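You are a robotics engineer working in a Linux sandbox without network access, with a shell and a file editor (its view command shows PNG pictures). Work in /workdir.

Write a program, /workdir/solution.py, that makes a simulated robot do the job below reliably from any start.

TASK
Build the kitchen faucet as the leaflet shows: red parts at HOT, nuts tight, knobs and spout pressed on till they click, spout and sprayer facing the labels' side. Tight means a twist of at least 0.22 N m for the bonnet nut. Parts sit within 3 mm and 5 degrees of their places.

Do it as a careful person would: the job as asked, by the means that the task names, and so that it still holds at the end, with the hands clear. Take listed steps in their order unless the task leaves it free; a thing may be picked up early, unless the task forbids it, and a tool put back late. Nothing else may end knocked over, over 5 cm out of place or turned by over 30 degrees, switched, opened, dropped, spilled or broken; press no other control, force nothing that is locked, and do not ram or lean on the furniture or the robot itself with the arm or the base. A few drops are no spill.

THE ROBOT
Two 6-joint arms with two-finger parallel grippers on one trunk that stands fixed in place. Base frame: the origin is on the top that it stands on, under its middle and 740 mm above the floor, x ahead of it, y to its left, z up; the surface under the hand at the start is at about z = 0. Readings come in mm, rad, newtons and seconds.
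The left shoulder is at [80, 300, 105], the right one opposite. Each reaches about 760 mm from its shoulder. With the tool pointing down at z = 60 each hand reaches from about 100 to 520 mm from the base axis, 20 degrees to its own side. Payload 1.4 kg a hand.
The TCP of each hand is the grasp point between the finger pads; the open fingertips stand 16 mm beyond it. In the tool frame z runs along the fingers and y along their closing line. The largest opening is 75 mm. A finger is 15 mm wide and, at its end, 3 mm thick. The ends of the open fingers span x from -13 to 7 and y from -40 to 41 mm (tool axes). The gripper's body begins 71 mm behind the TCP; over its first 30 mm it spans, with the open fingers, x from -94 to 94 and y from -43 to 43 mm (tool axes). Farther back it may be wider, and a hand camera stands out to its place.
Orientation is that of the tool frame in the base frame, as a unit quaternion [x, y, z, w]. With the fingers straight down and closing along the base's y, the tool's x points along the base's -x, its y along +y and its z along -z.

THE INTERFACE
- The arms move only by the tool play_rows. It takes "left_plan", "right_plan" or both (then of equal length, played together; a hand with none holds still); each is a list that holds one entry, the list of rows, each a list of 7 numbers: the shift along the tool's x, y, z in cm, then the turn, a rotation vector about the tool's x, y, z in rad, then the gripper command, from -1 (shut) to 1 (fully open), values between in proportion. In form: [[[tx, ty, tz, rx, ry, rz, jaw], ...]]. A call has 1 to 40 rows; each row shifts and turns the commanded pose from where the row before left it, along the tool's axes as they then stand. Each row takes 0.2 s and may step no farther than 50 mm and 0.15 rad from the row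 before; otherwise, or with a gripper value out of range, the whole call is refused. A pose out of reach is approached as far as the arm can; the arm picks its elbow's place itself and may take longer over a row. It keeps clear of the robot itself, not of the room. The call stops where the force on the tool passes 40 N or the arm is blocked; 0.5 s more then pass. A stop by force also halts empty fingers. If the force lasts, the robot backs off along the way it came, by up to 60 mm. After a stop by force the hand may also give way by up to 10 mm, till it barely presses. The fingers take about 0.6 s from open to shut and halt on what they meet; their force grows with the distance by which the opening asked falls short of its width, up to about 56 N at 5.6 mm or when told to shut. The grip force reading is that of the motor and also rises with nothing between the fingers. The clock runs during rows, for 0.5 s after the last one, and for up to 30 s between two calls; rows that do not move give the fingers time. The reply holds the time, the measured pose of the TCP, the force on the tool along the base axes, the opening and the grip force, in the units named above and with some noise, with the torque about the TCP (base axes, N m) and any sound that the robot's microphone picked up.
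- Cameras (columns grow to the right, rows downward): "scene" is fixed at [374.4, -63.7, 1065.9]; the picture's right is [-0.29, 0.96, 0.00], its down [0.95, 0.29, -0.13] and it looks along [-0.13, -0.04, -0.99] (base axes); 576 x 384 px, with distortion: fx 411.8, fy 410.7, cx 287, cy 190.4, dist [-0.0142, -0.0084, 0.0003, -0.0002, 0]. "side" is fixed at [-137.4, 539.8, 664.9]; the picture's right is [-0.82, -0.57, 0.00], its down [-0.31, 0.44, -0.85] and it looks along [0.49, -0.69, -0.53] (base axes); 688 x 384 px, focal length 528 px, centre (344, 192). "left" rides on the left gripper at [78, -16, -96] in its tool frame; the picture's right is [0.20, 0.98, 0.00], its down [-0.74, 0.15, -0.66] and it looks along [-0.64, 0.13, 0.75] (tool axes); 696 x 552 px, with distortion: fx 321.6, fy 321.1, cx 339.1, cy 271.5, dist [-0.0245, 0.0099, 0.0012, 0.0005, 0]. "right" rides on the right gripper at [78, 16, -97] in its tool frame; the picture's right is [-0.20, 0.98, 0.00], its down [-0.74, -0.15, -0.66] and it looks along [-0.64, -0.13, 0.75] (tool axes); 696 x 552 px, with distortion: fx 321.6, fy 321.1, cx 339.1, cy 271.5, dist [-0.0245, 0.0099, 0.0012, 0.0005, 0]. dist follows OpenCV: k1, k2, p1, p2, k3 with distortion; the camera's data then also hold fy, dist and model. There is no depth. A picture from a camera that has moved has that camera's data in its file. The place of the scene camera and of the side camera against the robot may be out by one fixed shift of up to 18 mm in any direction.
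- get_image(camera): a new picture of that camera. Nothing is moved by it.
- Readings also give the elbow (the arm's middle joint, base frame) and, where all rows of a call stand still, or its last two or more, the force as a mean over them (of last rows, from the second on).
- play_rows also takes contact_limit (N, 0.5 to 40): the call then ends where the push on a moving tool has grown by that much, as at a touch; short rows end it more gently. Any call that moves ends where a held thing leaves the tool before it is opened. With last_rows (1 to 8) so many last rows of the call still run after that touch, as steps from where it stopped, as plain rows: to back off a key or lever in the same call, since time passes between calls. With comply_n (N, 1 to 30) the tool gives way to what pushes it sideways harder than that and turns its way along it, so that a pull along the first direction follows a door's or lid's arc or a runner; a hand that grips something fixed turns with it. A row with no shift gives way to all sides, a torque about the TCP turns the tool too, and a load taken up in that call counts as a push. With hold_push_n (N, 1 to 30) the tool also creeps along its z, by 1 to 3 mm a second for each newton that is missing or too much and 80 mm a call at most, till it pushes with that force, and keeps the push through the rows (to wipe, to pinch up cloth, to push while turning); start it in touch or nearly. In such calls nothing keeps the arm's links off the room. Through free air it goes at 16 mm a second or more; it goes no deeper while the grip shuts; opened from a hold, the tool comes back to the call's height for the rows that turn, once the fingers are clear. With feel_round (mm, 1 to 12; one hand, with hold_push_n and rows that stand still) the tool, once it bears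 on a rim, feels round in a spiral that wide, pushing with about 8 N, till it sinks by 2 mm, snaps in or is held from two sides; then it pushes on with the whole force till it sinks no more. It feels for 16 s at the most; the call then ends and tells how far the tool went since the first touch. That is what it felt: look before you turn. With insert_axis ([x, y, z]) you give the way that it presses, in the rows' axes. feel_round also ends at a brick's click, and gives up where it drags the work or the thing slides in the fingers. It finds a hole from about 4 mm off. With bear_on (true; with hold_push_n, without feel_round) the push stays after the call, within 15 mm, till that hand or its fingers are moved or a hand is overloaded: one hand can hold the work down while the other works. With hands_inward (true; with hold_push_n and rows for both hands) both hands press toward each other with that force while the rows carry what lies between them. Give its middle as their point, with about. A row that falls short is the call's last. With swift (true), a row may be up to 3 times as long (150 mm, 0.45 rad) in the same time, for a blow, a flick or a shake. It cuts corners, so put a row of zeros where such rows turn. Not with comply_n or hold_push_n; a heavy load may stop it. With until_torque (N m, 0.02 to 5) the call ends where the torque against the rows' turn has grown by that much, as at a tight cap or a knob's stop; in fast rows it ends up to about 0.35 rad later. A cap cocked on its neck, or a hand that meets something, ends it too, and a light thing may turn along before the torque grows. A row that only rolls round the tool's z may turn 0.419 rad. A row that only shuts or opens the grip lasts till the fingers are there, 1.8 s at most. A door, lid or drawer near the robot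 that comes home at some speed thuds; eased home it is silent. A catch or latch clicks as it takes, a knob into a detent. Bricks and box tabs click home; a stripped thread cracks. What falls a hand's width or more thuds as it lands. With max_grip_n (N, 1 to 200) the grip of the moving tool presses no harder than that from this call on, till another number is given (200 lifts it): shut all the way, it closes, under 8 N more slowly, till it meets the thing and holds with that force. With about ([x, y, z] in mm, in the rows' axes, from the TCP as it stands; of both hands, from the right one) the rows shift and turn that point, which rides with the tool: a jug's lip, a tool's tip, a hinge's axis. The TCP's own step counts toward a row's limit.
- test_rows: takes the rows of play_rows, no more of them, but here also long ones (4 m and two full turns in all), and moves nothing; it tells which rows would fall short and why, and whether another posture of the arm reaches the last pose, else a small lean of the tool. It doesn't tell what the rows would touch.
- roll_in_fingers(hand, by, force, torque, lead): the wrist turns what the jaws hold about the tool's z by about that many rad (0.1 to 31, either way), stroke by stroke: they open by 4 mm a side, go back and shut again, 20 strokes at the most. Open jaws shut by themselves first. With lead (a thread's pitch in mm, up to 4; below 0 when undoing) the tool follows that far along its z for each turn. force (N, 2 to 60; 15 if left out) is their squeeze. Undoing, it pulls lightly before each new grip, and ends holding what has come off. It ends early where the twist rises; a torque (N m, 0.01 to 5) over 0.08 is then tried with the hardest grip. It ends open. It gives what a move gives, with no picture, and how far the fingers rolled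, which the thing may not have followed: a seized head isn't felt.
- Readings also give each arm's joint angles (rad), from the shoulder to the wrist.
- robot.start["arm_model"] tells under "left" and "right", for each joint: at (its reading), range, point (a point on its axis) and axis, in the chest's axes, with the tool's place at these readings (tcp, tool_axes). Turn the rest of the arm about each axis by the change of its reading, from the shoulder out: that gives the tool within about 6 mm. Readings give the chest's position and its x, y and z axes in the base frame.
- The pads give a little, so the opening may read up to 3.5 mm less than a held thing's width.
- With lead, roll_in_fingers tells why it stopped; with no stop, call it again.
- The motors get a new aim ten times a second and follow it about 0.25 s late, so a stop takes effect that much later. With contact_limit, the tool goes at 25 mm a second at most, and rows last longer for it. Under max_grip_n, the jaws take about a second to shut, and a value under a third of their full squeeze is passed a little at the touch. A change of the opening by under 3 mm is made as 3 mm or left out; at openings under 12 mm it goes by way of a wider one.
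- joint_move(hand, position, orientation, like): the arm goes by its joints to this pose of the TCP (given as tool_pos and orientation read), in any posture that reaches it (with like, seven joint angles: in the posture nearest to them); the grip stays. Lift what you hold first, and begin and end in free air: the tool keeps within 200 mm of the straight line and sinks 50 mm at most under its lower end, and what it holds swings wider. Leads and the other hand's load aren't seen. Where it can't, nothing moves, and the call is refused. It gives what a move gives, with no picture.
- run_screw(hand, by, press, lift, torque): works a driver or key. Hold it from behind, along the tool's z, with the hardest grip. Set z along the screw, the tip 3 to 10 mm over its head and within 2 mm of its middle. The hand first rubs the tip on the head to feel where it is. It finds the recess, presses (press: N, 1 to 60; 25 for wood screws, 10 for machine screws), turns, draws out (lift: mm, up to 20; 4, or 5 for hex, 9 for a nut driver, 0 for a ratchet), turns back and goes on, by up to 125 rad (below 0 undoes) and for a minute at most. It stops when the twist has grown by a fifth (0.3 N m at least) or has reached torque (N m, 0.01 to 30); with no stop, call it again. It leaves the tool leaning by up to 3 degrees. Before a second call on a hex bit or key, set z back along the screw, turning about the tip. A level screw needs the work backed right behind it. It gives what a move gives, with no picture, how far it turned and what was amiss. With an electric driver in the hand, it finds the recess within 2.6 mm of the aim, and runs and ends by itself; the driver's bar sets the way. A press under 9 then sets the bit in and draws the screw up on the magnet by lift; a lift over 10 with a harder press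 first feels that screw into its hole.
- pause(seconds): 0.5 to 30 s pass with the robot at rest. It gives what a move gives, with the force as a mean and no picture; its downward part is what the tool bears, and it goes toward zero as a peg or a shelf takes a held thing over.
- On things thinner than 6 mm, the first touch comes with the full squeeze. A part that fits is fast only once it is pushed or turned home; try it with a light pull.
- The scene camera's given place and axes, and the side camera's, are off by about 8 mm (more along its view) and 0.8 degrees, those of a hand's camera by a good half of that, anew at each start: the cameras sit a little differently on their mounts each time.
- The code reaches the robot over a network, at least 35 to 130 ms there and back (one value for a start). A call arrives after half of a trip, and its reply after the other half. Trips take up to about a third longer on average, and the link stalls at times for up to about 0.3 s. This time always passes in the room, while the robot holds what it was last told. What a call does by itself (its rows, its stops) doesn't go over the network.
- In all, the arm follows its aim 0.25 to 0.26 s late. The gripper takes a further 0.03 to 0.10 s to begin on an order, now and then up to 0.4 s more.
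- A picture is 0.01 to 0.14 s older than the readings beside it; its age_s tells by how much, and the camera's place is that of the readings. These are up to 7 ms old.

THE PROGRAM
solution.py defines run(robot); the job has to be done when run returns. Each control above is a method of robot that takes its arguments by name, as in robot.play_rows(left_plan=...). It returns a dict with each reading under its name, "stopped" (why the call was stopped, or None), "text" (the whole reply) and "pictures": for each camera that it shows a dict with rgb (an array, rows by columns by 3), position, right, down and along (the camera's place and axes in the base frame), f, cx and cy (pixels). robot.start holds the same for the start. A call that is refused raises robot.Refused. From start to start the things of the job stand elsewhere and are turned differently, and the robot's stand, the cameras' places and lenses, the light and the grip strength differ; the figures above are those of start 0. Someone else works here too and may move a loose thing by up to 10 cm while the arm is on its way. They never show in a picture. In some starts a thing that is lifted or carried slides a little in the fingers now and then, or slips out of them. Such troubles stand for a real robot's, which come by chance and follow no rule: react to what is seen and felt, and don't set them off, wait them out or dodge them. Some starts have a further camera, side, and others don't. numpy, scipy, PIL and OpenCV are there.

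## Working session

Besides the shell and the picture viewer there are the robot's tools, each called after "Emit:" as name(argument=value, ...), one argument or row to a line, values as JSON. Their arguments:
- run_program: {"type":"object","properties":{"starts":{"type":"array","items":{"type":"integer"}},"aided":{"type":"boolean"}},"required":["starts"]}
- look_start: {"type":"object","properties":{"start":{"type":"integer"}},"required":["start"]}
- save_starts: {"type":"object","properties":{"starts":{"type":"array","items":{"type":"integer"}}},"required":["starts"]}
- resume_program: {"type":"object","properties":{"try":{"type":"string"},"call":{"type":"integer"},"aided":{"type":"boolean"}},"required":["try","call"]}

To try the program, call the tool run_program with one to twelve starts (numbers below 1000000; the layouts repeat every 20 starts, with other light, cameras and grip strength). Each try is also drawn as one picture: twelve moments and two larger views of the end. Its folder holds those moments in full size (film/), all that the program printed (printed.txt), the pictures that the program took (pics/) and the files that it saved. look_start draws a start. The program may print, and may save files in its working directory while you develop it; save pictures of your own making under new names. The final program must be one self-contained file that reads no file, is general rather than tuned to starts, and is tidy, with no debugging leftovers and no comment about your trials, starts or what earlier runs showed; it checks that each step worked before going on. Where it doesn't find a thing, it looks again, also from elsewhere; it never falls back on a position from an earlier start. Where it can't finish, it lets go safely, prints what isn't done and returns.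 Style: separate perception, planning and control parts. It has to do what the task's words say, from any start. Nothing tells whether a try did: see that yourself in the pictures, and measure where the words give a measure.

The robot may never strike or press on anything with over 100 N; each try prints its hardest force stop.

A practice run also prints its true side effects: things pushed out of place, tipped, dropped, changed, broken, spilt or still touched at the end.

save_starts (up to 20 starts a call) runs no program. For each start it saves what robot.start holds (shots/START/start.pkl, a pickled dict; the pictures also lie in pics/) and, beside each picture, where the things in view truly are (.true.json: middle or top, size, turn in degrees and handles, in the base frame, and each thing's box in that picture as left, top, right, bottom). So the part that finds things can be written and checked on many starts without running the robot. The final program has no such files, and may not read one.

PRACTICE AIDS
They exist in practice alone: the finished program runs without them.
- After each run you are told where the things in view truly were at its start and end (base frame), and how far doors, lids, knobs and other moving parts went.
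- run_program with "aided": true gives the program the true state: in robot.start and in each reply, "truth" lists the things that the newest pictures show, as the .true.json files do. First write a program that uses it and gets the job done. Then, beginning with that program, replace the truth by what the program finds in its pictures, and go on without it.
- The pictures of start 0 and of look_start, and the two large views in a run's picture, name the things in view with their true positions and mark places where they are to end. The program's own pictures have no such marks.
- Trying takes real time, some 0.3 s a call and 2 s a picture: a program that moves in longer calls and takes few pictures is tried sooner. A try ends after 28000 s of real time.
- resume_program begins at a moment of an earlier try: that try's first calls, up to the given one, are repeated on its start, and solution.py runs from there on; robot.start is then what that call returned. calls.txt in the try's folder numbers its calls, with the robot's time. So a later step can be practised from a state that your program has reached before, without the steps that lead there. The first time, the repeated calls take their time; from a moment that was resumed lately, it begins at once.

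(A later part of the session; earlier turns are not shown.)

```bash
cd /workdir && cat src/00_head.py src/20_kit.py src/45_parts.py src/60_arm.py
```

```text
"""Builds the kitchen faucet with a two-armed robot.

Sections: geometry, the models of the kit and the robot, perception, planning, control, the job.
Lengths are in mm and angles in rad; a pose is a 4 x 4 matrix.
"""
import functools
from collections import defaultdict, namedtuple

import cv2
import numpy as np
from scipy import ndimage
from scipy.linalg import block_diag
from scipy.sparse.csgraph import dijkstra
from scipy.spatial import cKDTree
from scipy.spatial.transform import Rotation



# ======================================================================================
# The kit. The body's frame lies on the table under the middle socket; +y is HOT, the labels face -x.
# ======================================================================================

STONE_TOP, SOCKET_TOP, GUIDE_TOP = 43.7, 78.0, 58.0
VALVE_Y = {"red": 101.6, "blue": -101.6}
GUIDE_Y = -172.1


def socket(y):
    return Lathe([(0, STONE_TOP), (13.3, STONE_TOP), (13.3, 77.2), (12.5, SOCKET_TOP), (11, SOCKET_TOP), (10.2, 77.2),
                  (10.2, 52), (0, 52)], "brass", shift(y=y))


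def cartridge(colour):
    return Shape(Lathe([(0, 0), (9.8, 0), (9.8, 25.5), (0, 25.5)], colour),
                 Slab((-1.9, 1.9), (-12.7, 12.7), (21, 25.3), colour),
                 Lathe([(0, 25.4), (5.9, 25.4), (5.9, 51.8), (4.8, 53.3), (0, 53.3)], "brass"))


def knob(colour):
    return Shape(Lathe([(8.2, -0.4), (17.3, -0.4), (17.4, 0.1), (21.3, 1.5), (23.6, 5.9), (23.8, 27.2), (22.5, 32.9),
                        (18.9, 33.2), (0, 33.2), (0, 24), (6, 24), (6, 1.8), (8.1, 0.1)], "white"),
                 Lathe([(0, 33), (18.9, 33), (18.8, 33.9), (0, 36)], colour))


def arc_point(angle):
    """A point in the middle of the spout's arc, counted from the top of its riser."""
    return np.array([60 * (np.cos(angle) - 1), 0.0, 118 + 60 * np.sin(angle)])


def gooseneck():
    return Tube([(0, 0, 51), *map(arc_point, np.linspace(0, np.pi, 19)), (-120, 0, 114)], 9.4, "chrome")


BODY = Shape(Slab((-42, 42), (-205, 140), (24.4, STONE_TOP), "stone"),
             socket(0), *map(socket, VALVE_Y.values()),
             Lathe([(11, STONE_TOP), (20.9, STONE_TOP), (17, GUIDE_TOP), (13.4, GUIDE_TOP), (11, 54)], "chrome",
                   shift(y=GUIDE_Y)),
             *[Slab((-42.1, -41), (y - 20, y + 20), (26.7, 40.9), colour) for colour, y in VALVE_Y.items()],
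             rough=[Slab((-6.5, 6.5), (-90, 90), (STONE_TOP, 56), "brass"),
                    *[Slab((-40, 40), (y - 15, y + 15), (0, 24.4), None) for y in (-135, 115)],
                    *[Slab((-62, 62), (y - 12, y + 12), (0, 5), None) for y in (-135, 115)]])
PLATE = Shape(Slab((-26.8, 26.8), (-129, 129), (0, 24.4), "chrome", 14, [(0, y, 14.3) for y in (-101.6, 0, 101.6)]))
NUT = Shape(Lathe([(13.5, 0), (17.2, 0), (17.2, 11), (16.9, 11.5), (6.6, 11.5), (6.6, 9), (13.5, 9)], "brass"))
RING = Shape(Lathe([(14.1, 0), (21.6, 0), (22, 8.3), (17.9, 14.6), (14.1, 14.6)], "chrome"))
SPOUT = Shape(Lathe([(0, 0), (9.8, 0), (9.8, 24.5), (0, 24.5)], "brass"),
              Lathe([(0, 24.5), (13.2, 24.5), (13.2, 43.7), (9.7, 50.5), (0, 50.5)], "chrome"), gooseneck(),
              Lathe([(0, 103), (11, 103), (11, 118), (0, 118)], "chrome", shift(x=-120)))
SPRAYER_HEAD = shift(z=104.2) @ spin(y=79 * DEG)
SPRAYER = Shape(Lathe([(0, 0), (10.1, 0), (10.1, 28.4), (15, 28.4), (15, 33.9), (13.2, 39.8), (14.5, 101), (0, 101)],
                      "black"),
                Lathe([(0, -27.4), (16.7, -27.4), (12.5, 12.5), (0, 12.5)], "black", SPRAYER_HEAD),
                Slab((15, 18.2), (-4.9, 4.9), (61.3, 104.7), "chrome"))
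HOLDER_HOLE, HOLDER_FLOOR = 55.0, 6.5
HOLDER = Shape(Slab((-35, 35), (-85, 85), (0, 29.5), "wood", 0, [(0, y, 11.2) for y in (-HOLDER_HOLE, HOLDER_HOLE)]))


UPRIGHT, ON_SIDE, UPSIDE_DOWN = (0, 0), (0, 90), (0, 180)
ANY_WAY_UP, FLAT = (ON_SIDE, UPSIDE_DOWN), ((90, 0), (-90, 0))


def rest_of(frame):
    return tuple(turn_vector(frame[:3, :3]) / DEG)


@functools.cache
def resting(shape, rest):
    """The pose of a shape on the table at the origin. A rest is a turn from upright, as a vector in degrees."""
    frame = spin(*np.multiply(rest, DEG))
    place = np.r_[carry(frame, shape.middle)[:2], carry(frame, shape.skin(2.0))[:, 2].min()]
    return frame if rest == UPRIGHT else pose(-place) @ frame


# ======================================================================================
# Planning: what the leaflet asks of each part, and how it can be held
# ======================================================================================

YAWS = np.arange(0, 360, 15) * DEG
PITCHES = np.array([-15, 0, 10, 20, 30, 38, 46]) * DEG
BOTH_WAYS = np.array([0.0, np.pi])
PRESS = 32.0
ALL_TURNS = np.array([spin(z=yaw) for yaw in YAWS])
LEANS = np.array([spin(y=angle * DEG) for angle in (0, -9, 9)])

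Grip = namedtuple("Grip", "tool aside cost fitting wider", defaults=(0.0, 0.0))


class Grips:
    """Ways to hold a part, each with a cost for either hand, and a further one for fitting the part while held so."""

    def __init__(self, grips):
        self.each, self.tools = grips, np.reshape([grip.tool for grip in grips], (-1, 4, 4))
        self.approaches = np.reshape([grip.tool @ shift(y=grip.aside) for grip in grips], (-1, 4, 4))
        self.costs, self.fitting = (dict(zip(HANDS, np.reshape([np.broadcast_to(grip[k], 2) for grip in grips], (-1, 2)).T))
                                    for k in (2, 3))


def lean_cost(pitch):
    """A load or a push straight down bends the wrist least when the tool leans by 10 degrees."""
    return 0.35 * ((pitch - 10 * DEG) / (25 * DEG)) ** 2


def level_grips(place, depth, yaws=YAWS, aside=0.0, cost=0.0, pitches=PITCHES):
    """Grips that close level, and reach by a depth past a place on a part. The open jaws come down a little aside."""
    found = []
    for pitch in pitches:
        rise = max(0.0, depth * (np.cos(pitch) - 1) + FINGER_TIP[0] * abs(np.sin(pitch)))
        found += [Grip(pose(place + rise * UP, aim(yaw, pitch)) @ shift(z=depth - FINGER_TIP[2]), aside, cost + lean_cost(pitch))
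                  for yaw in yaws]
    return found


def varied(grips, yaws, pitches):
    """The grips, each turned by so many degrees about the part's axis, and about the line between the fingertips."""
    changes = [(spin(z=yaw), pose(FINGER_TIP) @ spin(y=pitch) @ pose(-FINGER_TIP)) for yaw, pitch in lattice([yaws, pitches]) * DEG]
    return [grip._replace(tool=about_part @ grip.tool @ about_tips) for grip in grips for about_part, about_tips in changes]


def plate_grips():
    return [grip for y in np.arange(-75, 76, 25) for aside, height in ((0, 14), (-7.5, 19), (7.5, 19))
            for grip in level_grips(np.array([0, y, height]), 9, BOTH_WAYS + np.pi / 2, aside, (y / 60) ** 2 + abs(aside) / 8)]


def cartridge_grips():
    """The hand's camera tells a cartridge's yaw best when the lugs stick out to both sides."""
    return [grip for yaw in YAWS for grip in level_grips(42 * UP, 9, [yaw], cost=np.sin(yaw) ** 2)]


def leaning_grips(place, axis, depth, cost):
    """Grips across a round bar that lies in the x-z plane, with the tool leaning out of that plane."""
    found = []
    for pitch, yaw in lattice([np.arange(10, 55, 10) * DEG, [yaw for yaw in YAWS[::2] if abs(np.sin(yaw)) > 0.1]]):
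        z = aim(yaw, pitch)[:, 2]
        across = np.cross(z, axis)
        for y in (unit(across), -unit(across)) if np.linalg.norm(across) > 0.4 else ():
            tool = pose(place, np.c_[np.cross(y, z), y, z]) @ shift(z=depth - FINGER_TIP[2])
            found.append(Grip(tool, 0.0, cost + lean_cost(pitch)))
    return found


def grips_all_round(bar, depths, steepest, step):
    """Grips across the z axis of a frame on a part, from all sides, and up to so many degrees from along that axis."""
    pitches = np.arange(-steepest, steepest + 1, step) * DEG
    return [Grip(bar @ grip.tool, 0.0, 0.5 + 0.2 * (max(depths) - depth))
            for depth in depths for grip in level_grips(np.zeros(3), depth, pitches=pitches)]


def clean_grips(shape, width, grips, up=UP):
    """Those of the grips that touch the shape with the pads alone, and that the open jaws can come down to."""
    tools, fine = np.reshape([grip.tool for grip in grips], (-1, 4, 4)), True
    for hand in HANDS:
        for gap, height, least in ((2, 0, -0.3), (22, 0, 5), (22, 15, 5), (22, 30, 5)):
            centres, radii = gripper_balls(hand, width + gap)
            fine = fine & ((shape.distance(carry(pose(height * up) @ tools, centres), 40) - radii).min(1) > least)
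    return [grip for grip, keep in zip(grips, fine) if keep]


def unseen(shape, width, tool):
    """For each hand, the share of a held shape's lower end that its camera can't see."""
    shares = []
    for hand in HANDS:
        camera, (centres, radii) = tool @ CAMERA_MOUNT[hand], gripper_balls(hand, width)
        eye = camera[:3, 3]
        points = lattice([(0, 0), (0,), (0, 15, 30, 45)]) + np.repeat([[-14], [14]], 4, 0) * unit(np.cross(UP, eye))
        local, rays = carry(inverse(camera), points), carry(inverse(tool), np.linspace(points, eye, 60)[:45])
        behind = (np.linalg.norm(rays[:, :, None] - centres, axis=3) < radii + 2).any((0, 2))
        outside = np.any(np.abs(local[:, :2]) > local[:, 2:] * [1.0, 0.8], 1)
        shares.append(np.mean(behind | outside | shape.hides(points, eye, 0.5)))
    return np.array(shares)


def spout_grips():
    """A camera right above the arc shows little else, which makes the spout hard to fit."""
    def blinded(tool):
        return SPOUT.distance(np.array([tool @ CAMERA_MOUNT[hand] for hand in HANDS])[:, :3, 3], 40) < 32

    found = []
    for angle in np.arange(15, 100, 15) * DEG:
        place, axis = arc_point(angle), np.array([-np.sin(angle), 0, np.cos(angle)])
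        found += level_grips(place, 14, BOTH_WAYS, cost=0.4 * angle) + leaning_grips(place, axis, 14, 0.4 * angle + 0.3)
    return [grip._replace(cost=grip.cost + 2 * unseen(SPOUT, 18, grip.tool), fitting=1.5 * blinded(grip.tool))
            for grip in clean_grips(SPOUT, 18, found)]


def sprayer_grips():
    on_head = leaning_grips(carry(SPRAYER_HEAD, -15 * UP), SPRAYER_HEAD[:3, 2], 9, 1.5)
    return level_grips(95 * UP, 12, BOTH_WAYS) + clean_grips(SPRAYER, 32, on_head)


Falls = namedtuple("Falls", "rests bars depths steepest step")
Bar = namedtuple("Bar", "frame wider", defaults=(0.0,))


def round_falls(height, depths, top):
    """A round part may land any way up; it is held at a height, or as far from its top."""
    return Falls(ANY_WAY_UP, [Bar(shift(z=height)), Bar(shift(z=top - height) @ spin(x=np.pi))], depths, 90, 6)


CARTRIDGE_FALLS = Falls([ON_SIDE], [Bar(shift(z=43)), Bar(shift(z=10), wider=7.6)], (3, 6), 132, 6)
SPRAYER_FALLS = Falls(FLAT, [Bar(shift(z=46)), Bar(SPRAYER_HEAD @ shift(z=-23) @ spin(x=np.pi), wider=3.0)], (6, 10), 132, 6)
SPOUT_FALLS = Falls(FLAT, [Bar(shift(z=70)), Bar(shift(z=95)),
                           *[Bar(pose(arc_point(angle)) @ spin(y=-angle)) for angle in np.arange(0, 2.2, 0.5)]], (6, 12), 130, 10)


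class Part(Thing):
    """A loose thing with a seat on the body. The fit is close from entry mm above the seat; a skirt reaches lower."""
    SIZE_DOUBT = 0.01

    def __init__(self, name, shape, symmetry, seat, entry, width, newtons, grips, falls, stands=True, skirt=0.0):
        super().__init__(name, shape, symmetry)
        self.seat, self.entry, self.width, self.weight, self.stands = seat, entry, width, newtons, stands
        self.grips, self.falls, self.clear = Grips(grips), falls, entry + skirt + 8
        self.rests, self.most_tilt = (falls.rests, np.pi) if falls else ((), 50 * DEG)
        self.leans = LEANS if falls and stands else LEANS[:1]
        self.finer_grips = Grips(varied(grips, (-5, 0, 5) if falls and stands else (0,), (-5, 0, 5)))
        self.opening, self.parting = min(width + 22, FULL_GAP), width + 10
        self.rise = 20.0 if stands else self.clear
        self.turns = ALL_TURNS[::round(symmetry / YAWS[1]) or 1]

    def alike(self, frames, rest):
        """The poses, and all that rest in the same way but for a turn about the part's axis."""
        return (frames[:, None] @ (ALL_TURNS if rest == ON_SIDE else self.turns)).reshape(-1, 4, 4)

    def grips_at(self, frame):
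        """The usual grips while the part is upright; else those on its bars that come from above."""
        if upright(frame) or not self.falls:
            return self.grips
        up, found = frame[2, :3], []
        for bar, wider in self.falls.bars:
            grips = [grip for grip in grips_all_round(bar, *self.falls[2:])
                     if up @ grip.tool[:3, 2] < -np.cos(55 * DEG) and abs(up @ grip.tool[:3, 1]) < 0.5]
            found += [grip._replace(fitting=np.inf if wider else self.fitting(grip.tool), wider=wider)
                      for grip in clean_grips(self.shape, round(self.width + wider), grips, up)]
        return Grips(found)

    def fitting(self, tool):
        """How hard the part is to fit in a grip: the tool should be steep, and its camera see the part's lower end.
        Held from the side, a flat part may swing in the fingers unnoticed, and a keyed one may be turned out of reach."""
        lean = np.arccos(np.clip(-tool[2, 2], -1, 1))
        if lean > 80 * DEG:
            return np.inf
        if not self.stands:
            return lean_cost(lean) + 3 * unseen(self.shape, round(self.width), tool)
        awkward = lean > 50 * DEG and (self.symmetry > 0 or self.shape.box[1][2] < self.width / 2)
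        return lean_cost(lean) + 2 * (tool[2, 0] > 0.35) + 6 * awkward


class Kit:
    """All the things of the job, with the parts in the leaflet's order."""
    NUT_TRAVEL, NUT_LEAD, SNAP_TRAVEL = 5.7, 1.8 / (2 * np.pi), 2.0

    def __init__(self):
        self.body, self.holder = Thing("body", BODY), Thing("holder", HOLDER, np.pi)
        self.plate = Part("deck plate", PLATE, np.pi, shift(z=44.7), 11.0, 53.5, 1.3, plate_grips(), None, skirt=22.3)
        self.cartridges = [Part(f"{colour} cartridge", cartridge(colour), np.pi, shift(y=y, z=52.7), 25.3, 11.5, 0.3,
                                cartridge_grips(), CARTRIDGE_FALLS) for colour, y in VALVE_Y.items()]
        self.nuts = [Part("bonnet nut", NUT, 0, shift(y=y, z=76.5), 20.5, 33.6, 0.6, level_grips(7 * UP, 4),
                          round_falls(7, [4], 11.5), skirt=9.0) for y in VALVE_Y.values()]
        self.knobs = [Part(f"{colour} knob", knob(colour), 0, shift(y=y, z=90.0), 16.0, 45.6, 0.5, level_grips(18 * UP, 10),
                           round_falls(18, [10], 35.5)) for colour, y in VALVE_Y.items()]
        self.ring = Part("spout ring", RING, 0, shift(z=70.0), 8.0, 42.2, 0.3, level_grips(7.5 * UP, 4.5),
                         round_falls(7.5, [4.5], 14.6))
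        self.spout = Part("spout", SPOUT, 2 * np.pi, shift(z=55.5), 22.5, 18.2, 1.5, spout_grips(), SPOUT_FALLS, stands=False)
        self.sprayer = Part("side sprayer", SPRAYER, 2 * np.pi, shift(y=GUIDE_Y, z=29.6), 28.4, 29.0, 1.0,
                            sprayer_grips(), SPRAYER_FALLS, stands=False)
        self.keyed, self.swivelling = [*self.cartridges, self.sprayer], [self.spout, self.sprayer]
        self.parts = [self.plate, *self.cartridges, *self.nuts, *self.knobs, self.ring, self.spout, self.sprayer]


# ======================================================================================
# Control: one arm
# ======================================================================================

NO_FORCE = np.zeros(3)


class Mishap(Exception):
    """A step did not go as it should."""


TROUBLES = (Mishap, ArithmeticError, LookupError, ValueError)


def between(start, end, stride):
    """Poses on the straight way to the end, a row apart."""
    change = difference(end, start)
    count = int(np.ceil(max(np.linalg.norm(change[:3]) / stride, np.linalg.norm(change[3:]) / 0.14, 1e-6)))
    return [nudged(start, change * (k + 1) / count) for k in range(count)]


class Arm:
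    """Turns true poses into rows, allowing for the joints' softness and friction, and keeps the world up to date."""
    WIGGLE = np.outer([16, -13, 10, -7, 4, -2, 0], [1, 1, -1, 1, 1, 1]) * 1e-3
    DRAG = np.array([3, 6, 8, 7, 4, 3]) * 1e-3
    TOUCH = 7.0

    def __init__(self, robot, world, hand):
        self.robot, self.world, self.hand = robot, world, hand
        self.command, self.opening, self.reply = self.reading(), FULL_GAP, robot.start
        self.trim, self.borne, self.snapped, self.adrift = np.zeros(6), 0.0, False, True

    def reading(self):
        return tool_pose(self.hand, self.world.joints(self.hand))

    def pose(self):
        return self.world.frame(self.hand)

    def gap(self):
        return self.world.gaps[self.hand]

    def holds(self, part):
        return self.opening == 0 and -6 < self.gap() - part.width < 10

    def biased(self, joints, force=NO_FORCE):
        """The angles to ask for, so that the joints rest at these, bearing the load and pressing it with a force."""
        load = self.world.held_by(self.hand)
        seat, middle = (self.world.seat(load), load.shape.middle) if load else (np.eye(4), np.zeros(3))
        return (joints + self.trim + give(self.hand, joints, self.borne * UP, carry(seat, middle))
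                + give(self.hand, joints, force, seat[:3, 3]))

    def miss(self, target):
        return self.readings_for(target) - self.world.joints(self.hand)

    def readings_for(self, targets):
        joints = self.world.readings_for(self.hand, targets)
        if not np.isfinite(joints).all():
            raise Mishap("a pose is out of reach")
        return joints

    def aims(self, joints):
        """The poses to command for one or many sets of joint angles."""
        return tool_pose(self.hand, np.clip(joints, JOINT_LOW + 0.002, JOINT_HIGH - 0.002))

    def call(self, control, **arguments):
        try:
            self.reply = control(**arguments)
        except self.robot.Refused as refusal:
            raise Mishap(f"a move was refused: {refusal}") from refusal
        self.world.read(self.reply)
        self.snapped |= "snap" in self.reply["text"]
        self.adrift = self.adrift or bool(self.reply["stopped"]) or "out of reach" in self.reply["text"]
        return self.reply["text"]

    def play(self, poses, **options):
        """Sends commanded poses as rows. Tells whether they ran to the end, and not into a limit that was asked for."""
        jaw = float(np.clip(2 * self.opening / FULL_GAP - 1, -1, 1))
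        poses = [step for a, b in zip([self.command, *poses], poses) for step in between(a, b, 48.0)]
        for first in range(0, len(poses), 40):
            way = [self.command] + poses[first:first + 40]
            steps = [inverse(a) @ b for a, b in zip(way, way[1:])]
            rows = [[*map(float, step[:3, 3] / 10), *map(float, turn_vector(step[:3, :3])), jaw] for step in steps]
            text = self.call(self.robot.play_rows, **{self.hand + "_plan": [rows]}, **options)
            self.command = way[-1]
            if "on the row's line" in text:
                passed = [p for a, b in zip(way, way[1:]) for p in between(a, b, 0.25)]
                self.command = min(passed, key=lambda p: np.linalg.norm((p - self.reading())[:3, 3]))
            elif self.reply["stopped"]:
                self.command = self.reading()
            if self.reply["stopped"]:
                if "asked" not in text:
                    raise Mishap(self.reply["stopped"])
                return False
        return True

    def anchor(self):
        """After a stop of either arm the commanded pose is known only roughly; a joint move to the spot sets it anew."""
        if self.adrift:
            here, self.adrift = self.aims(self.biased(self.world.joints(self.hand))), False
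            self.call(self.robot.joint_move, hand=self.hand, position=here[:3, 3].tolist(),
                      orientation=Rotation.from_matrix(here[:3, :3]).as_quat().tolist(),
                      like=list(self.reply[self.hand + "_joint angles"]))
            self.command = here

    def follow(self, postures, strides=None):
        """Goes through postures by the joints, starting and ending each leg gently."""
        self.trim = np.zeros(6)
        self.anchor()
        ends, poses = [joints_for(self.hand, self.command)] + [self.biased(joints) for joints in postures], []
        for start, end, stride in zip(ends, ends[1:], strides or [45.0] * len(postures)):
            fine = tool_pose(self.hand, np.linspace(start, end, 21))
            steps = np.array([difference(b, a) for a, b in zip(fine, fine[1:])])
            rows = 20 * np.max([np.linalg.norm(steps[:, :3], axis=1), 320 * np.linalg.norm(steps[:, 3:], axis=1)]) / stride
            paces = np.cumsum([0.5] + [1.0] * max(0, int(np.ceil(rows - 0.75))) + [0.25])
            poses += list(self.aims(start + np.outer(paces / paces[-1], end - start)))
        self.play(poses)
        self.adrift |= np.allclose(postures[-1], parked(self.hand))

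    def trace(self, targets, force=NO_FORCE, **options):
        """Goes through true poses, a row each, leading the joints against their friction."""
        joints = self.readings_for(np.array(targets))
        moves = joints - np.vstack([self.world.joints(self.hand), joints[:-1]])
        leads = self.DRAG * np.clip(moves * min(len(joints), 5) / 0.02, -1, 1)
        return self.play(list(self.aims(self.biased(joints, force) + leads)), **options)

    def line(self, target, stride=15.0, force=NO_FORCE, **options):
        return self.trace(between(self.pose(), target, stride), force, **options)

    def drag(self, way):
        """Slides the held thing over the table; tells whether it came. Under an edge it jams unless the wrist is led."""
        target = pose(way) @ self.pose()
        for pull in (0, 4, 6, 9, 13):
            self.line(target, 4.0, pull * unit(way))
            self.bear_down(0.0)
            if (target - self.pose())[:3, 3] @ unit(way) < 4:
                return True
        return False

    def feel_to(self, target, slack=2.5):
        """Goes straight toward a true pose until something is in the way; gives the distance that is left."""
        left, arrived = np.inf, False
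        while True:
            if arrived:
                farther = self.aims(joints_for(self.hand, self.command) + 0.8 * self.miss(target))
                self.play(between(self.command, farther, 8.0), contact_limit=self.TOUCH)
            else:
                arrived = self.line(target, 8.0, contact_limit=self.TOUCH)
            before, left = left, np.linalg.norm((self.pose() - target)[:3, 3])
            if left < slack or before - left < 1:
                return left

    def settle(self, target, tolerance=1.0):
        """Comes to rest at a true pose in free air. A fading wiggle frees the joints from their friction."""
        for number in range(3):
            self.anchor()
            if np.linalg.norm(difference(self.pose(), target) * [1, 1, 0.4, 50, 50, 50]) < tolerance:
                break
            self.play(list(self.aims(self.biased(self.readings_for(target)) + self.WIGGLE)))
            miss = self.miss(target)
            if number == 0 and np.abs(miss).max() > 0.012:
                self.adrift = True
            else:
                self.trim = np.clip(self.trim + 0.8 * miss - 0.5 * np.clip(miss, -0.004, 0.004), -0.012, 0.012)

    def bear_down(self, push):
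        """Stays where it is and pushes straight down; with no push, it takes the strain off the joints."""
        self.trim = np.zeros(6)
        self.play(between(self.command, self.aims(self.biased(self.world.joints(self.hand), -push * UP)), 8.0))

    def set_opening(self, opening, force=200.0):
        self.opening = opening
        self.play([self.command], max_grip_n=force)
        if opening:
            self.anchor()

    def picture(self):
        return self.robot.get_image(camera=self.hand)["pictures"][self.hand]

    def look(self):
        return self.world.view(self.hand, self.picture())
```

```bash
cd /workdir && cat src/36_find.py
```

```text
# ======================================================================================
# Perception: finding things on the table
# ======================================================================================

@functools.cache
def probes_of(shape, rest):
    """For a shape that lies in a given way: points of each colour seen from above, of the air and table beside it."""
    rest = resting(shape, rest)
    skin = carry(rest, shape.skin(4.0))
    spacing, low, high = np.clip(shape.radius / 30, 1.0, 3.0), skin.min(0), skin.max(0)
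    axes = [np.arange(a - 1, b + 1, spacing) for a, b in zip(low, high)]
    grid = lattice(axes).reshape(-1, len(axes[2]), 3)
    depths = np.array([shape.distance(carry(inverse(rest), grid), 1.0, colour) for colour in shape.colours])
    tops = np.max((depths < 0) * np.arange(1, len(axes[2]) + 1), 2)
    on_top = (tops == tops.max(0)) & (tops > 0)
    probes = {}
    for colour, depth, columns in zip(shape.colours, depths, on_top):
        if columns.sum() > 0.1 * on_top.sum():
            deep = grid[columns][depth[columns] < 0.6 * max(depth[columns].min(), -5)]
            probes[colour] = scattered(deep[::1 + len(deep) // 2000], 20)
    ground = lattice([np.arange(a - 12, b + 12, 3.0) for a, b in zip(low[:2], high[:2])] + [[0.0]])
    room, nearest = cKDTree(skin[:, :2]).query(ground[:, :2])
    beside = (room > 6) & (room < 10)
    air = scattered(np.c_[ground[beside, :2], skin[nearest[beside], 2]], 24)
    return {**probes, "not " + shape.colours[on_top.sum(1).argmax()]: air, "table": scattered(ground[beside], 24)}


class TopMap:
    """The colours of some views, laid onto level planes over the table. Known things are left out."""
    CELL, CORNER, COUNTS, BORDER = 4.0, np.array([-40.0, -740.0]), (200, 330), 64
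    PLACES = (lattice([np.arange(n) for n in COUNTS]) * CELL + CORNER).reshape(*COUNTS, 2)

    def __init__(self, world, views, left_out=None):
        self.views, self.pixels, self.layers = views, {}, {}
        for view in views:
            view.camera = world.camera(view.posture)
        self.masks = [world.unexplained(view, left_out) for view in views]

    def samples(self, colour, height):
        """For each view the likeness to a colour at a plane's cells, and which of them it shows."""
        if height not in self.pixels:
            places = np.dstack([self.PLACES, np.full(self.COUNTS, height)]).astype(np.float32)
            self.pixels = {kept: self.pixels[kept] for kept in list(self.pixels)[-3:]}
            self.pixels[height] = [view.project(places).astype(np.float16) for view in self.views]
        return [(sample(view.colours[colour], pixels) / np.float32(255), sample(mask, pixels) > 0)
                for view, mask, pixels in zip(self.views, self.masks, self.pixels[height])]

    def layer(self, colour, height):
        key = colour, 12.0 * round(height / 12)
        if key not in self.layers:
            total, count = 0.03, 0.2
            for likeness, shown in self.samples(colour.split()[-1], key[1]):
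                total, count = total + shown * (1 - likeness if " " in colour else likeness), count + shown
            self.layers[key] = np.pad((total / count).astype(np.float32), self.BORDER)
        return self.layers[key]

    def agreement(self, probes, rotation):
        """For each cell, how well the colours fit a thing that stands there with this rotation."""
        total = np.zeros(self.COUNTS, np.float32)
        for colour, points in probes.items():
            points, share = points @ rotation.T, np.zeros(self.COUNTS, np.float32)
            for (i, j), height in zip(np.round(points[:, :2] / self.CELL).astype(int) + self.BORDER, points[:, 2]):
                share += self.layer(colour, height)[i:i + self.COUNTS[0], j:j + self.COUNTS[1]]
            total += np.log(share / len(points) + (0.3 if colour == "table" else 0.03))
        return np.exp(total / len(probes))

    def candidates(self, thing, rest, allowed, count, floor=0.0):
        """The likeliest poses of a thing that lies in a given way on the table, or on something level so far above it."""
        probes = {colour: points + (colour != "table") * floor * UP for colour, points in probes_of(thing.shape, rest).items()}
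        reach = max(np.linalg.norm(points[:, :2], axis=1).max() for points in probes.values())
        yaws = np.arange(0, thing.period(rest) or DEG, np.clip(10 / reach, 4 * DEG, 30 * DEG))
        merits = np.array([self.agreement(probes, turn((0, 0, yaw))) for yaw in yaws]) * allowed
        best, found = merits.max(0), []
        for _ in range(count):
            cell = np.unravel_index(best.argmax(), best.shape)
            frame = shift(*self.PLACES[cell], floor) @ spin(z=yaws[merits[(slice(None), *cell)].argmax()])
            found.append(frame @ resting(thing.shape, rest))
            best[np.linalg.norm(self.PLACES - self.PLACES[cell], axis=2) < max(24, 0.3 * reach)] = 0
        return found


class Tumble:
    """Seeks a thing that may lean on others in any way: among random poses, of which the best are shaken again and again."""
    GREYS, LEVELS = (None, "chrome", "white", "black"), np.arange(0, 200, 12.0)

    def __init__(self, world, views, thing):
        self.thing, self.random, shape = thing, np.random.default_rng(0), thing.shape
        grid, skin = lattice([np.arange(a - 9, b + 9, 2.0) for a, b in zip(*shape.box)]), shape.skin(3.0)
        depths = {colour: shape.distance(grid, 12.0, colour) for colour in shape.colours}
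        self.cores = {colour: scattered(grid[depth < 0.6 * max(depth.min(), -9)], 16)
                      for colour, depth in depths.items() if depth.min() < 0.4 * np.min(list(depths.values()))}
        self.main = min(depths, key=lambda colour: depths[colour].sum())
        self.air = scattered(grid[np.abs(shape.distance(grid) - 8) < 1], 50)
        self.outward = unit(self.air - skin[cKDTree(skin).query(self.air)[1]])
        self.cells = lattice([TopMap.PLACES[:, 0, 0], TopMap.PLACES[0, :, 1], self.LEVELS]).astype(np.float32)
        free = np.ones(len(self.cells), bool)
        for other in world.things:
            free &= other.shape.distance(carry(inverse(world.frame(other)), self.cells), 3) > 1
        self.volumes, inner = {}, slice(TopMap.BORDER, -TopMap.BORDER)
        for colour in self.cores:
            top = TopMap(world, views, self.GREYS if colour in self.GREYS else (None, colour))
            volume = np.dstack([top.layer(colour, level)[inner, inner] for level in self.LEVELS])
            self.volumes[colour] = volume * free.reshape(volume.shape)

    def likeness(self, colour, places):
        index = (places - self.cells[0]) / [TopMap.CELL, TopMap.CELL, self.LEVELS[1]]
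        return ndimage.map_coordinates(self.volumes[colour], np.moveaxis(index, -1, 0), order=0)

    def merits(self, frames):
        beside = (1 - (frames[:, 2, :3] @ self.outward.T) ** 2) ** 2 + 1e-6
        total = np.log(np.average(1.1 - self.likeness(self.main, carry(frames, self.air)), 1, beside))
        for colour, points in self.cores.items():
            total += (1 + (colour == self.main)) * np.log(self.likeness(colour, carry(frames, points)).mean(1) + 0.05)
        return total - 10 * (frames[:, 2, 2] < np.cos(self.thing.most_tilt))

    def turned(self, rotations, points, places=None):
        """Poses that turn each about one of the points, and take that to a place."""
        pivots, rotations = self.random.choice(points, len(rotations)), rotations.as_matrix()
        return pose_array((pivots if places is None else places) - np.einsum("nij,nj->ni", rotations, pivots), rotations)

    def candidates(self, allowed, count):
        shape, random, cores, frames = self.thing.shape, self.random, np.vstack(list(self.cores.values())), []
        for colour, points in self.cores.items():
            odds = (self.volumes[colour] * allowed[..., None]).ravel() ** 4
            places = random.choice(self.cells, 30000, p=odds / odds.sum())
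            frames.append(self.turned(Rotation.random(len(places), random), points, places))
        frames = np.vstack(frames)
        marks = scattered(cores, 3) if self.thing.symmetry else shape.middle + 15 * np.array([-UP, UP])
        for size in np.geomspace(20, 3, 9):
            frames = frames[np.argsort(-self.merits(frames))]
            first = np.unique(np.round(carry(frames, marks) / 24), axis=0, return_index=True)[1]
            best = frames[np.sort(first)[:int(100 * size)]]
            turns = Rotation.from_rotvec(random.normal(0, size / (shape.radius + 20), (16 * len(best), 3)))
            shaken = np.repeat(best, 16, 0) @ self.turned(turns, cores)
            shaken[:, :3, 3] += random.normal(0, size / 4, (len(shaken), 3))
            frames = np.vstack([best, shaken])
        places = carry(frames, marks).reshape(len(frames), -1)
        return frames[spread_out(places, self.merits(frames), max(12, shape.radius / 4), count)]


class Clutter:
    """Whatever else is in the way: the space that views show, but never as bare table or as a known thing."""
    LAYER = 12.0
    HEIGHTS = np.arange(LAYER / 2, 330, LAYER)

    def __init__(self, top, world):
        filled = []
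        for height in self.HEIGHTS:
            likeness, shown = (np.array(part) for part in zip(*top.samples("bare", height)))
            filled.append(np.any(shown & (likeness < 0.3), 0) & ~np.any(shown & (likeness > 0.7), 0))
        filled = ndimage.grey_closing(ndimage.grey_opening(np.dstack(filled), (3, 3, 1)), (5, 5, 1))
        cells = np.argwhere(filled)
        places = np.c_[TopMap.PLACES[cells[:, 0], cells[:, 1]], self.HEIGHTS[cells[:, 2]]]
        for shape, frame in [(STAND, np.eye(4))] + [(thing.shape, world.frame(thing)) for thing in world.things]:
            filled[tuple(cells[shape.distance(carry(inverse(frame), places), 10) < 10].T)] = False
        filled[..., 2:] = np.logical_and.accumulate(filled[..., 2:], 2)
        inside = ndimage.distance_transform_edt(ndimage.binary_fill_holes(filled[..., 2]), TopMap.CELL)
        likely = filled & (self.HEIGHTS < 70 + 1.4 * np.maximum(inside[..., None] - 45, 0))
        self.fields = [self.field(part) for part in (filled, likely)]

    def field(self, filled):
        """Each cell's distance from the filled ones."""
        level = [cv2.distanceTransform(np.uint8(~layer), cv2.DIST_L2, cv2.DIST_MASK_PRECISE) for layer in np.moveaxis(filled, 2, 0)]
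        level = (TopMap.CELL * np.minimum(np.dstack(level), 200)) ** 2
        return np.sqrt(np.dstack([np.min(level + np.float32(self.HEIGHTS - height) ** 2, 2) for height in self.HEIGHTS]))

    def distances(self, points):
        """The distances from all that may be filled, and from what likely is: wide things alone are taken as tall."""
        index = (points - np.r_[TopMap.CORNER, self.HEIGHTS[0]]) / [TopMap.CELL, TopMap.CELL, self.LAYER]
        return [ndimage.map_coordinates(field, np.moveaxis(index, -1, 0), order=1, mode="nearest") - TopMap.CELL / 2
                for field in self.fields]


class Trial:
    """A guess at a thing's pose, and what has come of fitting it to views. A round one's ends differ most end on."""

    def __init__(self, world, thing, frame, spread, parent, views):
        self.world, self.thing, self.frame, self.spread, self.parent, self.fits = world, thing, frame, spread, parent, []
        world.put(thing, frame, spread, parent)
        eyes = np.array([view.camera[:3, 3] for view in views]) - world.middle(thing)
        worth = np.array([world.sight(view, thing) ** 2 for view in views]) / np.linalg.norm(eyes, axis=1)
        if not thing.symmetry and not upright(world.frame(thing)):
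            worth[np.argmax(worth * (unit(eyes) @ world.frame(thing)[:3, 2]))] *= 3
        self.views = [views[k] for k in np.argsort(worth)[::-1] if worth[k] > 0]
        self.state = world.state()

    def adopt(self):
        self.world.put(self.thing, self.frame, self.spread, self.parent)
        self.world.restore(self.state)

    def advance(self):
        if len(self.fits) < len(self.views):
            self.adopt()
            self.fits.append(self.world.measure(self.views[len(self.fits)], self.thing, 0.4, 2))
            self.state = self.world.state()

    def merit(self):
        """Edges count in all views; each colour in its best one, since glare washes them out."""
        support, share, likeness = *np.reshape([(fit.support, fit.share) for fit in self.fits], (-1, 2)).T, {}
        for fit in self.fits:
            for colour, value in fit.likeness.items():
                likeness[colour] = max(value, likeness.get(colour, 0.0))
        seen = ramp(share.max(initial=0), 0, 0.5)
        return (share ** 2 @ support + 0.04) / (share @ share + 0.2) * np.sqrt(seen * overall(likeness))


Guesses = namedtuple("Guesses", "frames spread odds", defaults=(1.0,))


def locate(world, thing, groups, views, least, parent=None):
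    """Puts a thing at the guess that fits the views best; each group drops its worse ones view by view. Gives the merit."""
    before, merit, best = world.state(), 0.0, None
    for frames, spread, odds in groups:
        trials = [Trial(world, thing, frame, spread, parent, views) for frame in frames]
        for keep in (len(trials), len(trials) // 4 + 5, 3, 2):
            trials = trials[:keep]
            for trial in trials:
                trial.advance()
            trials.sort(key=Trial.merit, reverse=True)
        if trials and odds * trials[0].merit() > max(merit, least):
            merit, best = odds * trials[0].merit(), trials[0]
        world.restore(before)
    world.forget(thing)
    if best:
        best.adopt()
    return merit


class Finder:
    """Finds the kit's things in the views of a survey. A part in doubt may have fallen since it was last seen;
    if it never was, the search spreads from the middle of the table."""
    LEAST = 0.33

    def __init__(self, world, kit):
        self.world, self.kit, self.doubted, self.missing = world, kit, set(), set()
        self.last = defaultdict(functools.partial(shift, *TopMap.PLACES.mean((0, 1))))
        reach = np.min([np.linalg.norm(TopMap.PLACES - SHOULDER[hand][:2], axis=2) for hand in HANDS], 0)
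        self.allowed = (reach < 680) & (TopMap.PLACES[..., 0] > -10)

    def holes(self):
        """The poses of a thing that stands in a free hole of the holder."""
        if self.kit.holder not in self.world.things:
            return []
        taken = [self.world.frame(thing)[:2, 3] for thing in self.world.things
                 if thing is not self.kit.holder and thing.parent is None]
        frames = [self.world.frame(self.kit.holder) @ shift(y=y, z=HOLDER_FLOOR) for y in (-HOLDER_HOLE, HOLDER_HOLE)]
        return [frame for frame in frames if all(np.linalg.norm(frame[:2, 3] - place) > 25 for place in taken)]

    def find_body(self, views):
        """Until the body has been seen, the two arms' views don't agree: each arm tries by itself."""
        world, body, before, found = self.world, self.kit.body, self.world.state(), []
< truncated lines 254-266 >
...nd keeps what suits them all most."""
        world, body, before, results = self.world, self.kit.body, self.world.state(), []
        views = sorted((view for view in views if world.sight(view, body) > 0.3), key=lambda view: -world.sight(view, body))
        for first in range(min(len(views), 3)):
            world.restore(before)
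            fits = [world.measure(view, body, 0.52, 6) for view in views[first:] + views[:first]]
            results.append((sum(fit.support * fit.share for fit in fits), world.state()))
        world.restore(max(results, key=lambda pair: pair[0], default=(0, before))[1])

    def standing(self, thing, top):
        """Guesses at a thing that stands upright: where its colours show, or in the holder."""
        kit = self.kit
        count = 0 if thing is kit.spout else 14 if thing in (kit.plate, kit.ring) else 5
        frames = top.candidates(thing, UPRIGHT, self.allowed, count)
        if thing not in kit.swivelling:
            return Guesses(frames, doubt(6, 0.05, 0.05, 30 if thing in kit.cartridges else 5), self.odds(thing))
        yaws, spread = (YAWS, doubt(3, 1, 0.8, 4)) if thing is kit.spout else (YAWS[::3], doubt(5, 0.5, 0.05, 15))
        return Guesses([frame @ spin(z=yaw) for frame in frames + self.holes() for yaw in yaws], spread, self.odds(thing))

    def odds(self, thing):
        """Wood and chrome show weak edges, and a cartridge little colour: less will do while they are known to stand."""
        faint = self.kit.holder, self.kit.spout, *self.kit.cartridges
        return 1.25 if thing in faint and thing not in self.doubted else 1.0

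    def fallen(self, part, top):
        """Guesses at a part that has fallen: in its rests on the table or higher up, as it last was, and leaning anyhow."""
        def lying(rest, count, floor):
            frames = top.candidates(part, rest, near, count, floor)
            end_for_end = pose(2 * part.shape.middle[2] * UP) @ spin(x=np.pi)
            return frames + [frame @ end_for_end for frame in frames if rest == ON_SIDE and not part.symmetry]

        near = self.allowed * np.exp(-np.sum((TopMap.PLACES - self.last[part][:2, 3]) ** 2, 2) / 450 ** 2)
        groups = [Guesses(lying(rest, 6, 0), doubt(6, 0.3, 0.5, 12)) for rest in part.rests]
        higher = [frame for rest in part.rests for floor in (24, 48, 72) for frame in lying(rest, 3, floor)]
        leaning = [self.last[part], *Tumble(self.world, top.views, part).candidates(near, 30)]
        return groups + [Guesses(higher, doubt(6, 8, 1, 12), 0.85), Guesses(leaning, doubt(5, 6, 7, 7), 0.85)]

    def find(self, thing, views):
        self.world.forget(thing)
        top = TopMap(self.world, views)
        groups = [self.standing(thing, top)] + (self.fallen(thing, top) if thing in self.doubted else [])
        merit = locate(self.world, thing, groups, views, self.LEAST)
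        return self.find_ends(thing, views) if merit and thing in (self.kit.plate, self.kit.holder) else merit

    def find_ends(self, thing, views):
        """A long thing also fits fairly well when shifted along its length, above all from one hole to the next."""
        reach = VALVE_Y["red"] if thing is self.kit.plate else HOLDER_HOLE
        frames = [self.world.frame(thing) @ shift(y=y) for y in np.linspace(-reach, reach, 9)]
        spread = doubt(6, 0.05, 0.05, 3) + (thing in self.doubted) * doubt(0, 3, 3, 0)
        return locate(self.world, thing, [Guesses(frames, spread, self.odds(thing))], views, self.LEAST)

    def lose(self, thing):
        """Forgets a thing's pose but for where to look for it."""
        if thing in self.world.things:
            self.last[thing] = self.world.frame(thing)
            self.world.forget(thing)

    def take_stock(self, views):
        """Finds the body, once, and anew all that lies loose: first where it was, then elsewhere.
        Tells whether all is there that was not missing before."""
        world, kit = self.world, self.kit
        order = [*kit.knobs, *kit.nuts, kit.holder, kit.sprayer, kit.spout, kit.plate, *kit.cartridges, kit.ring]
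        for thing in order:
            if thing.parent is None or thing in self.doubted:
                self.lose(thing)
        if kit.body not in world.things:
            self.find_body(views)
        for hand in HANDS if kit.body in world.things else ():
            self.calibrate([view for view in views if view.posture.hand == hand])
        for thing in order:
            if thing not in world.things and thing in self.last and thing not in self.doubted:
                guess = Guesses([self.last[thing]], doubt(4, 0.3, 0.3, 5), self.odds(thing) if thing is kit.spout else 1.0)
                if not locate(world, thing, [guess], views, self.LEAST) and thing in kit.parts:
                    self.doubted.add(thing)
        for thing in order:
            if thing not in world.things:
                self.find(thing, views)
        if all(nut in world.things and nut.parent is None for nut in kit.nuts):
            seats = sorted((nut.seat for nut in kit.nuts), key=lambda seat: seat[1, 3])
            for nut, seat in zip(sorted(kit.nuts, key=lambda nut: world.frame(nut)[1, 3]), seats):
                nut.seat = seat
        self.map_clutter(views)
        missed, self.missing = self.missing, {kit.body, *order} - set(world.things)
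        return self.missing <= missed

    def map_clutter(self, views):
        self.world.clutter = Clutter(TopMap(self.world, views), self.world)
```

```bash
cd /workdir
cmp solution.py tmp/final_052.py && python3 -m pyflakes solution.py 2>&1 | head; awk '{ if (length($0)>135) print FILENAME": "FNR": "length($0) }' solution.py | head; grep -n "open(\|truth\|pickle\|/workdir\|start[0-9]" solution.py | head
```

```text
python3.13: No module named pyflakes
```

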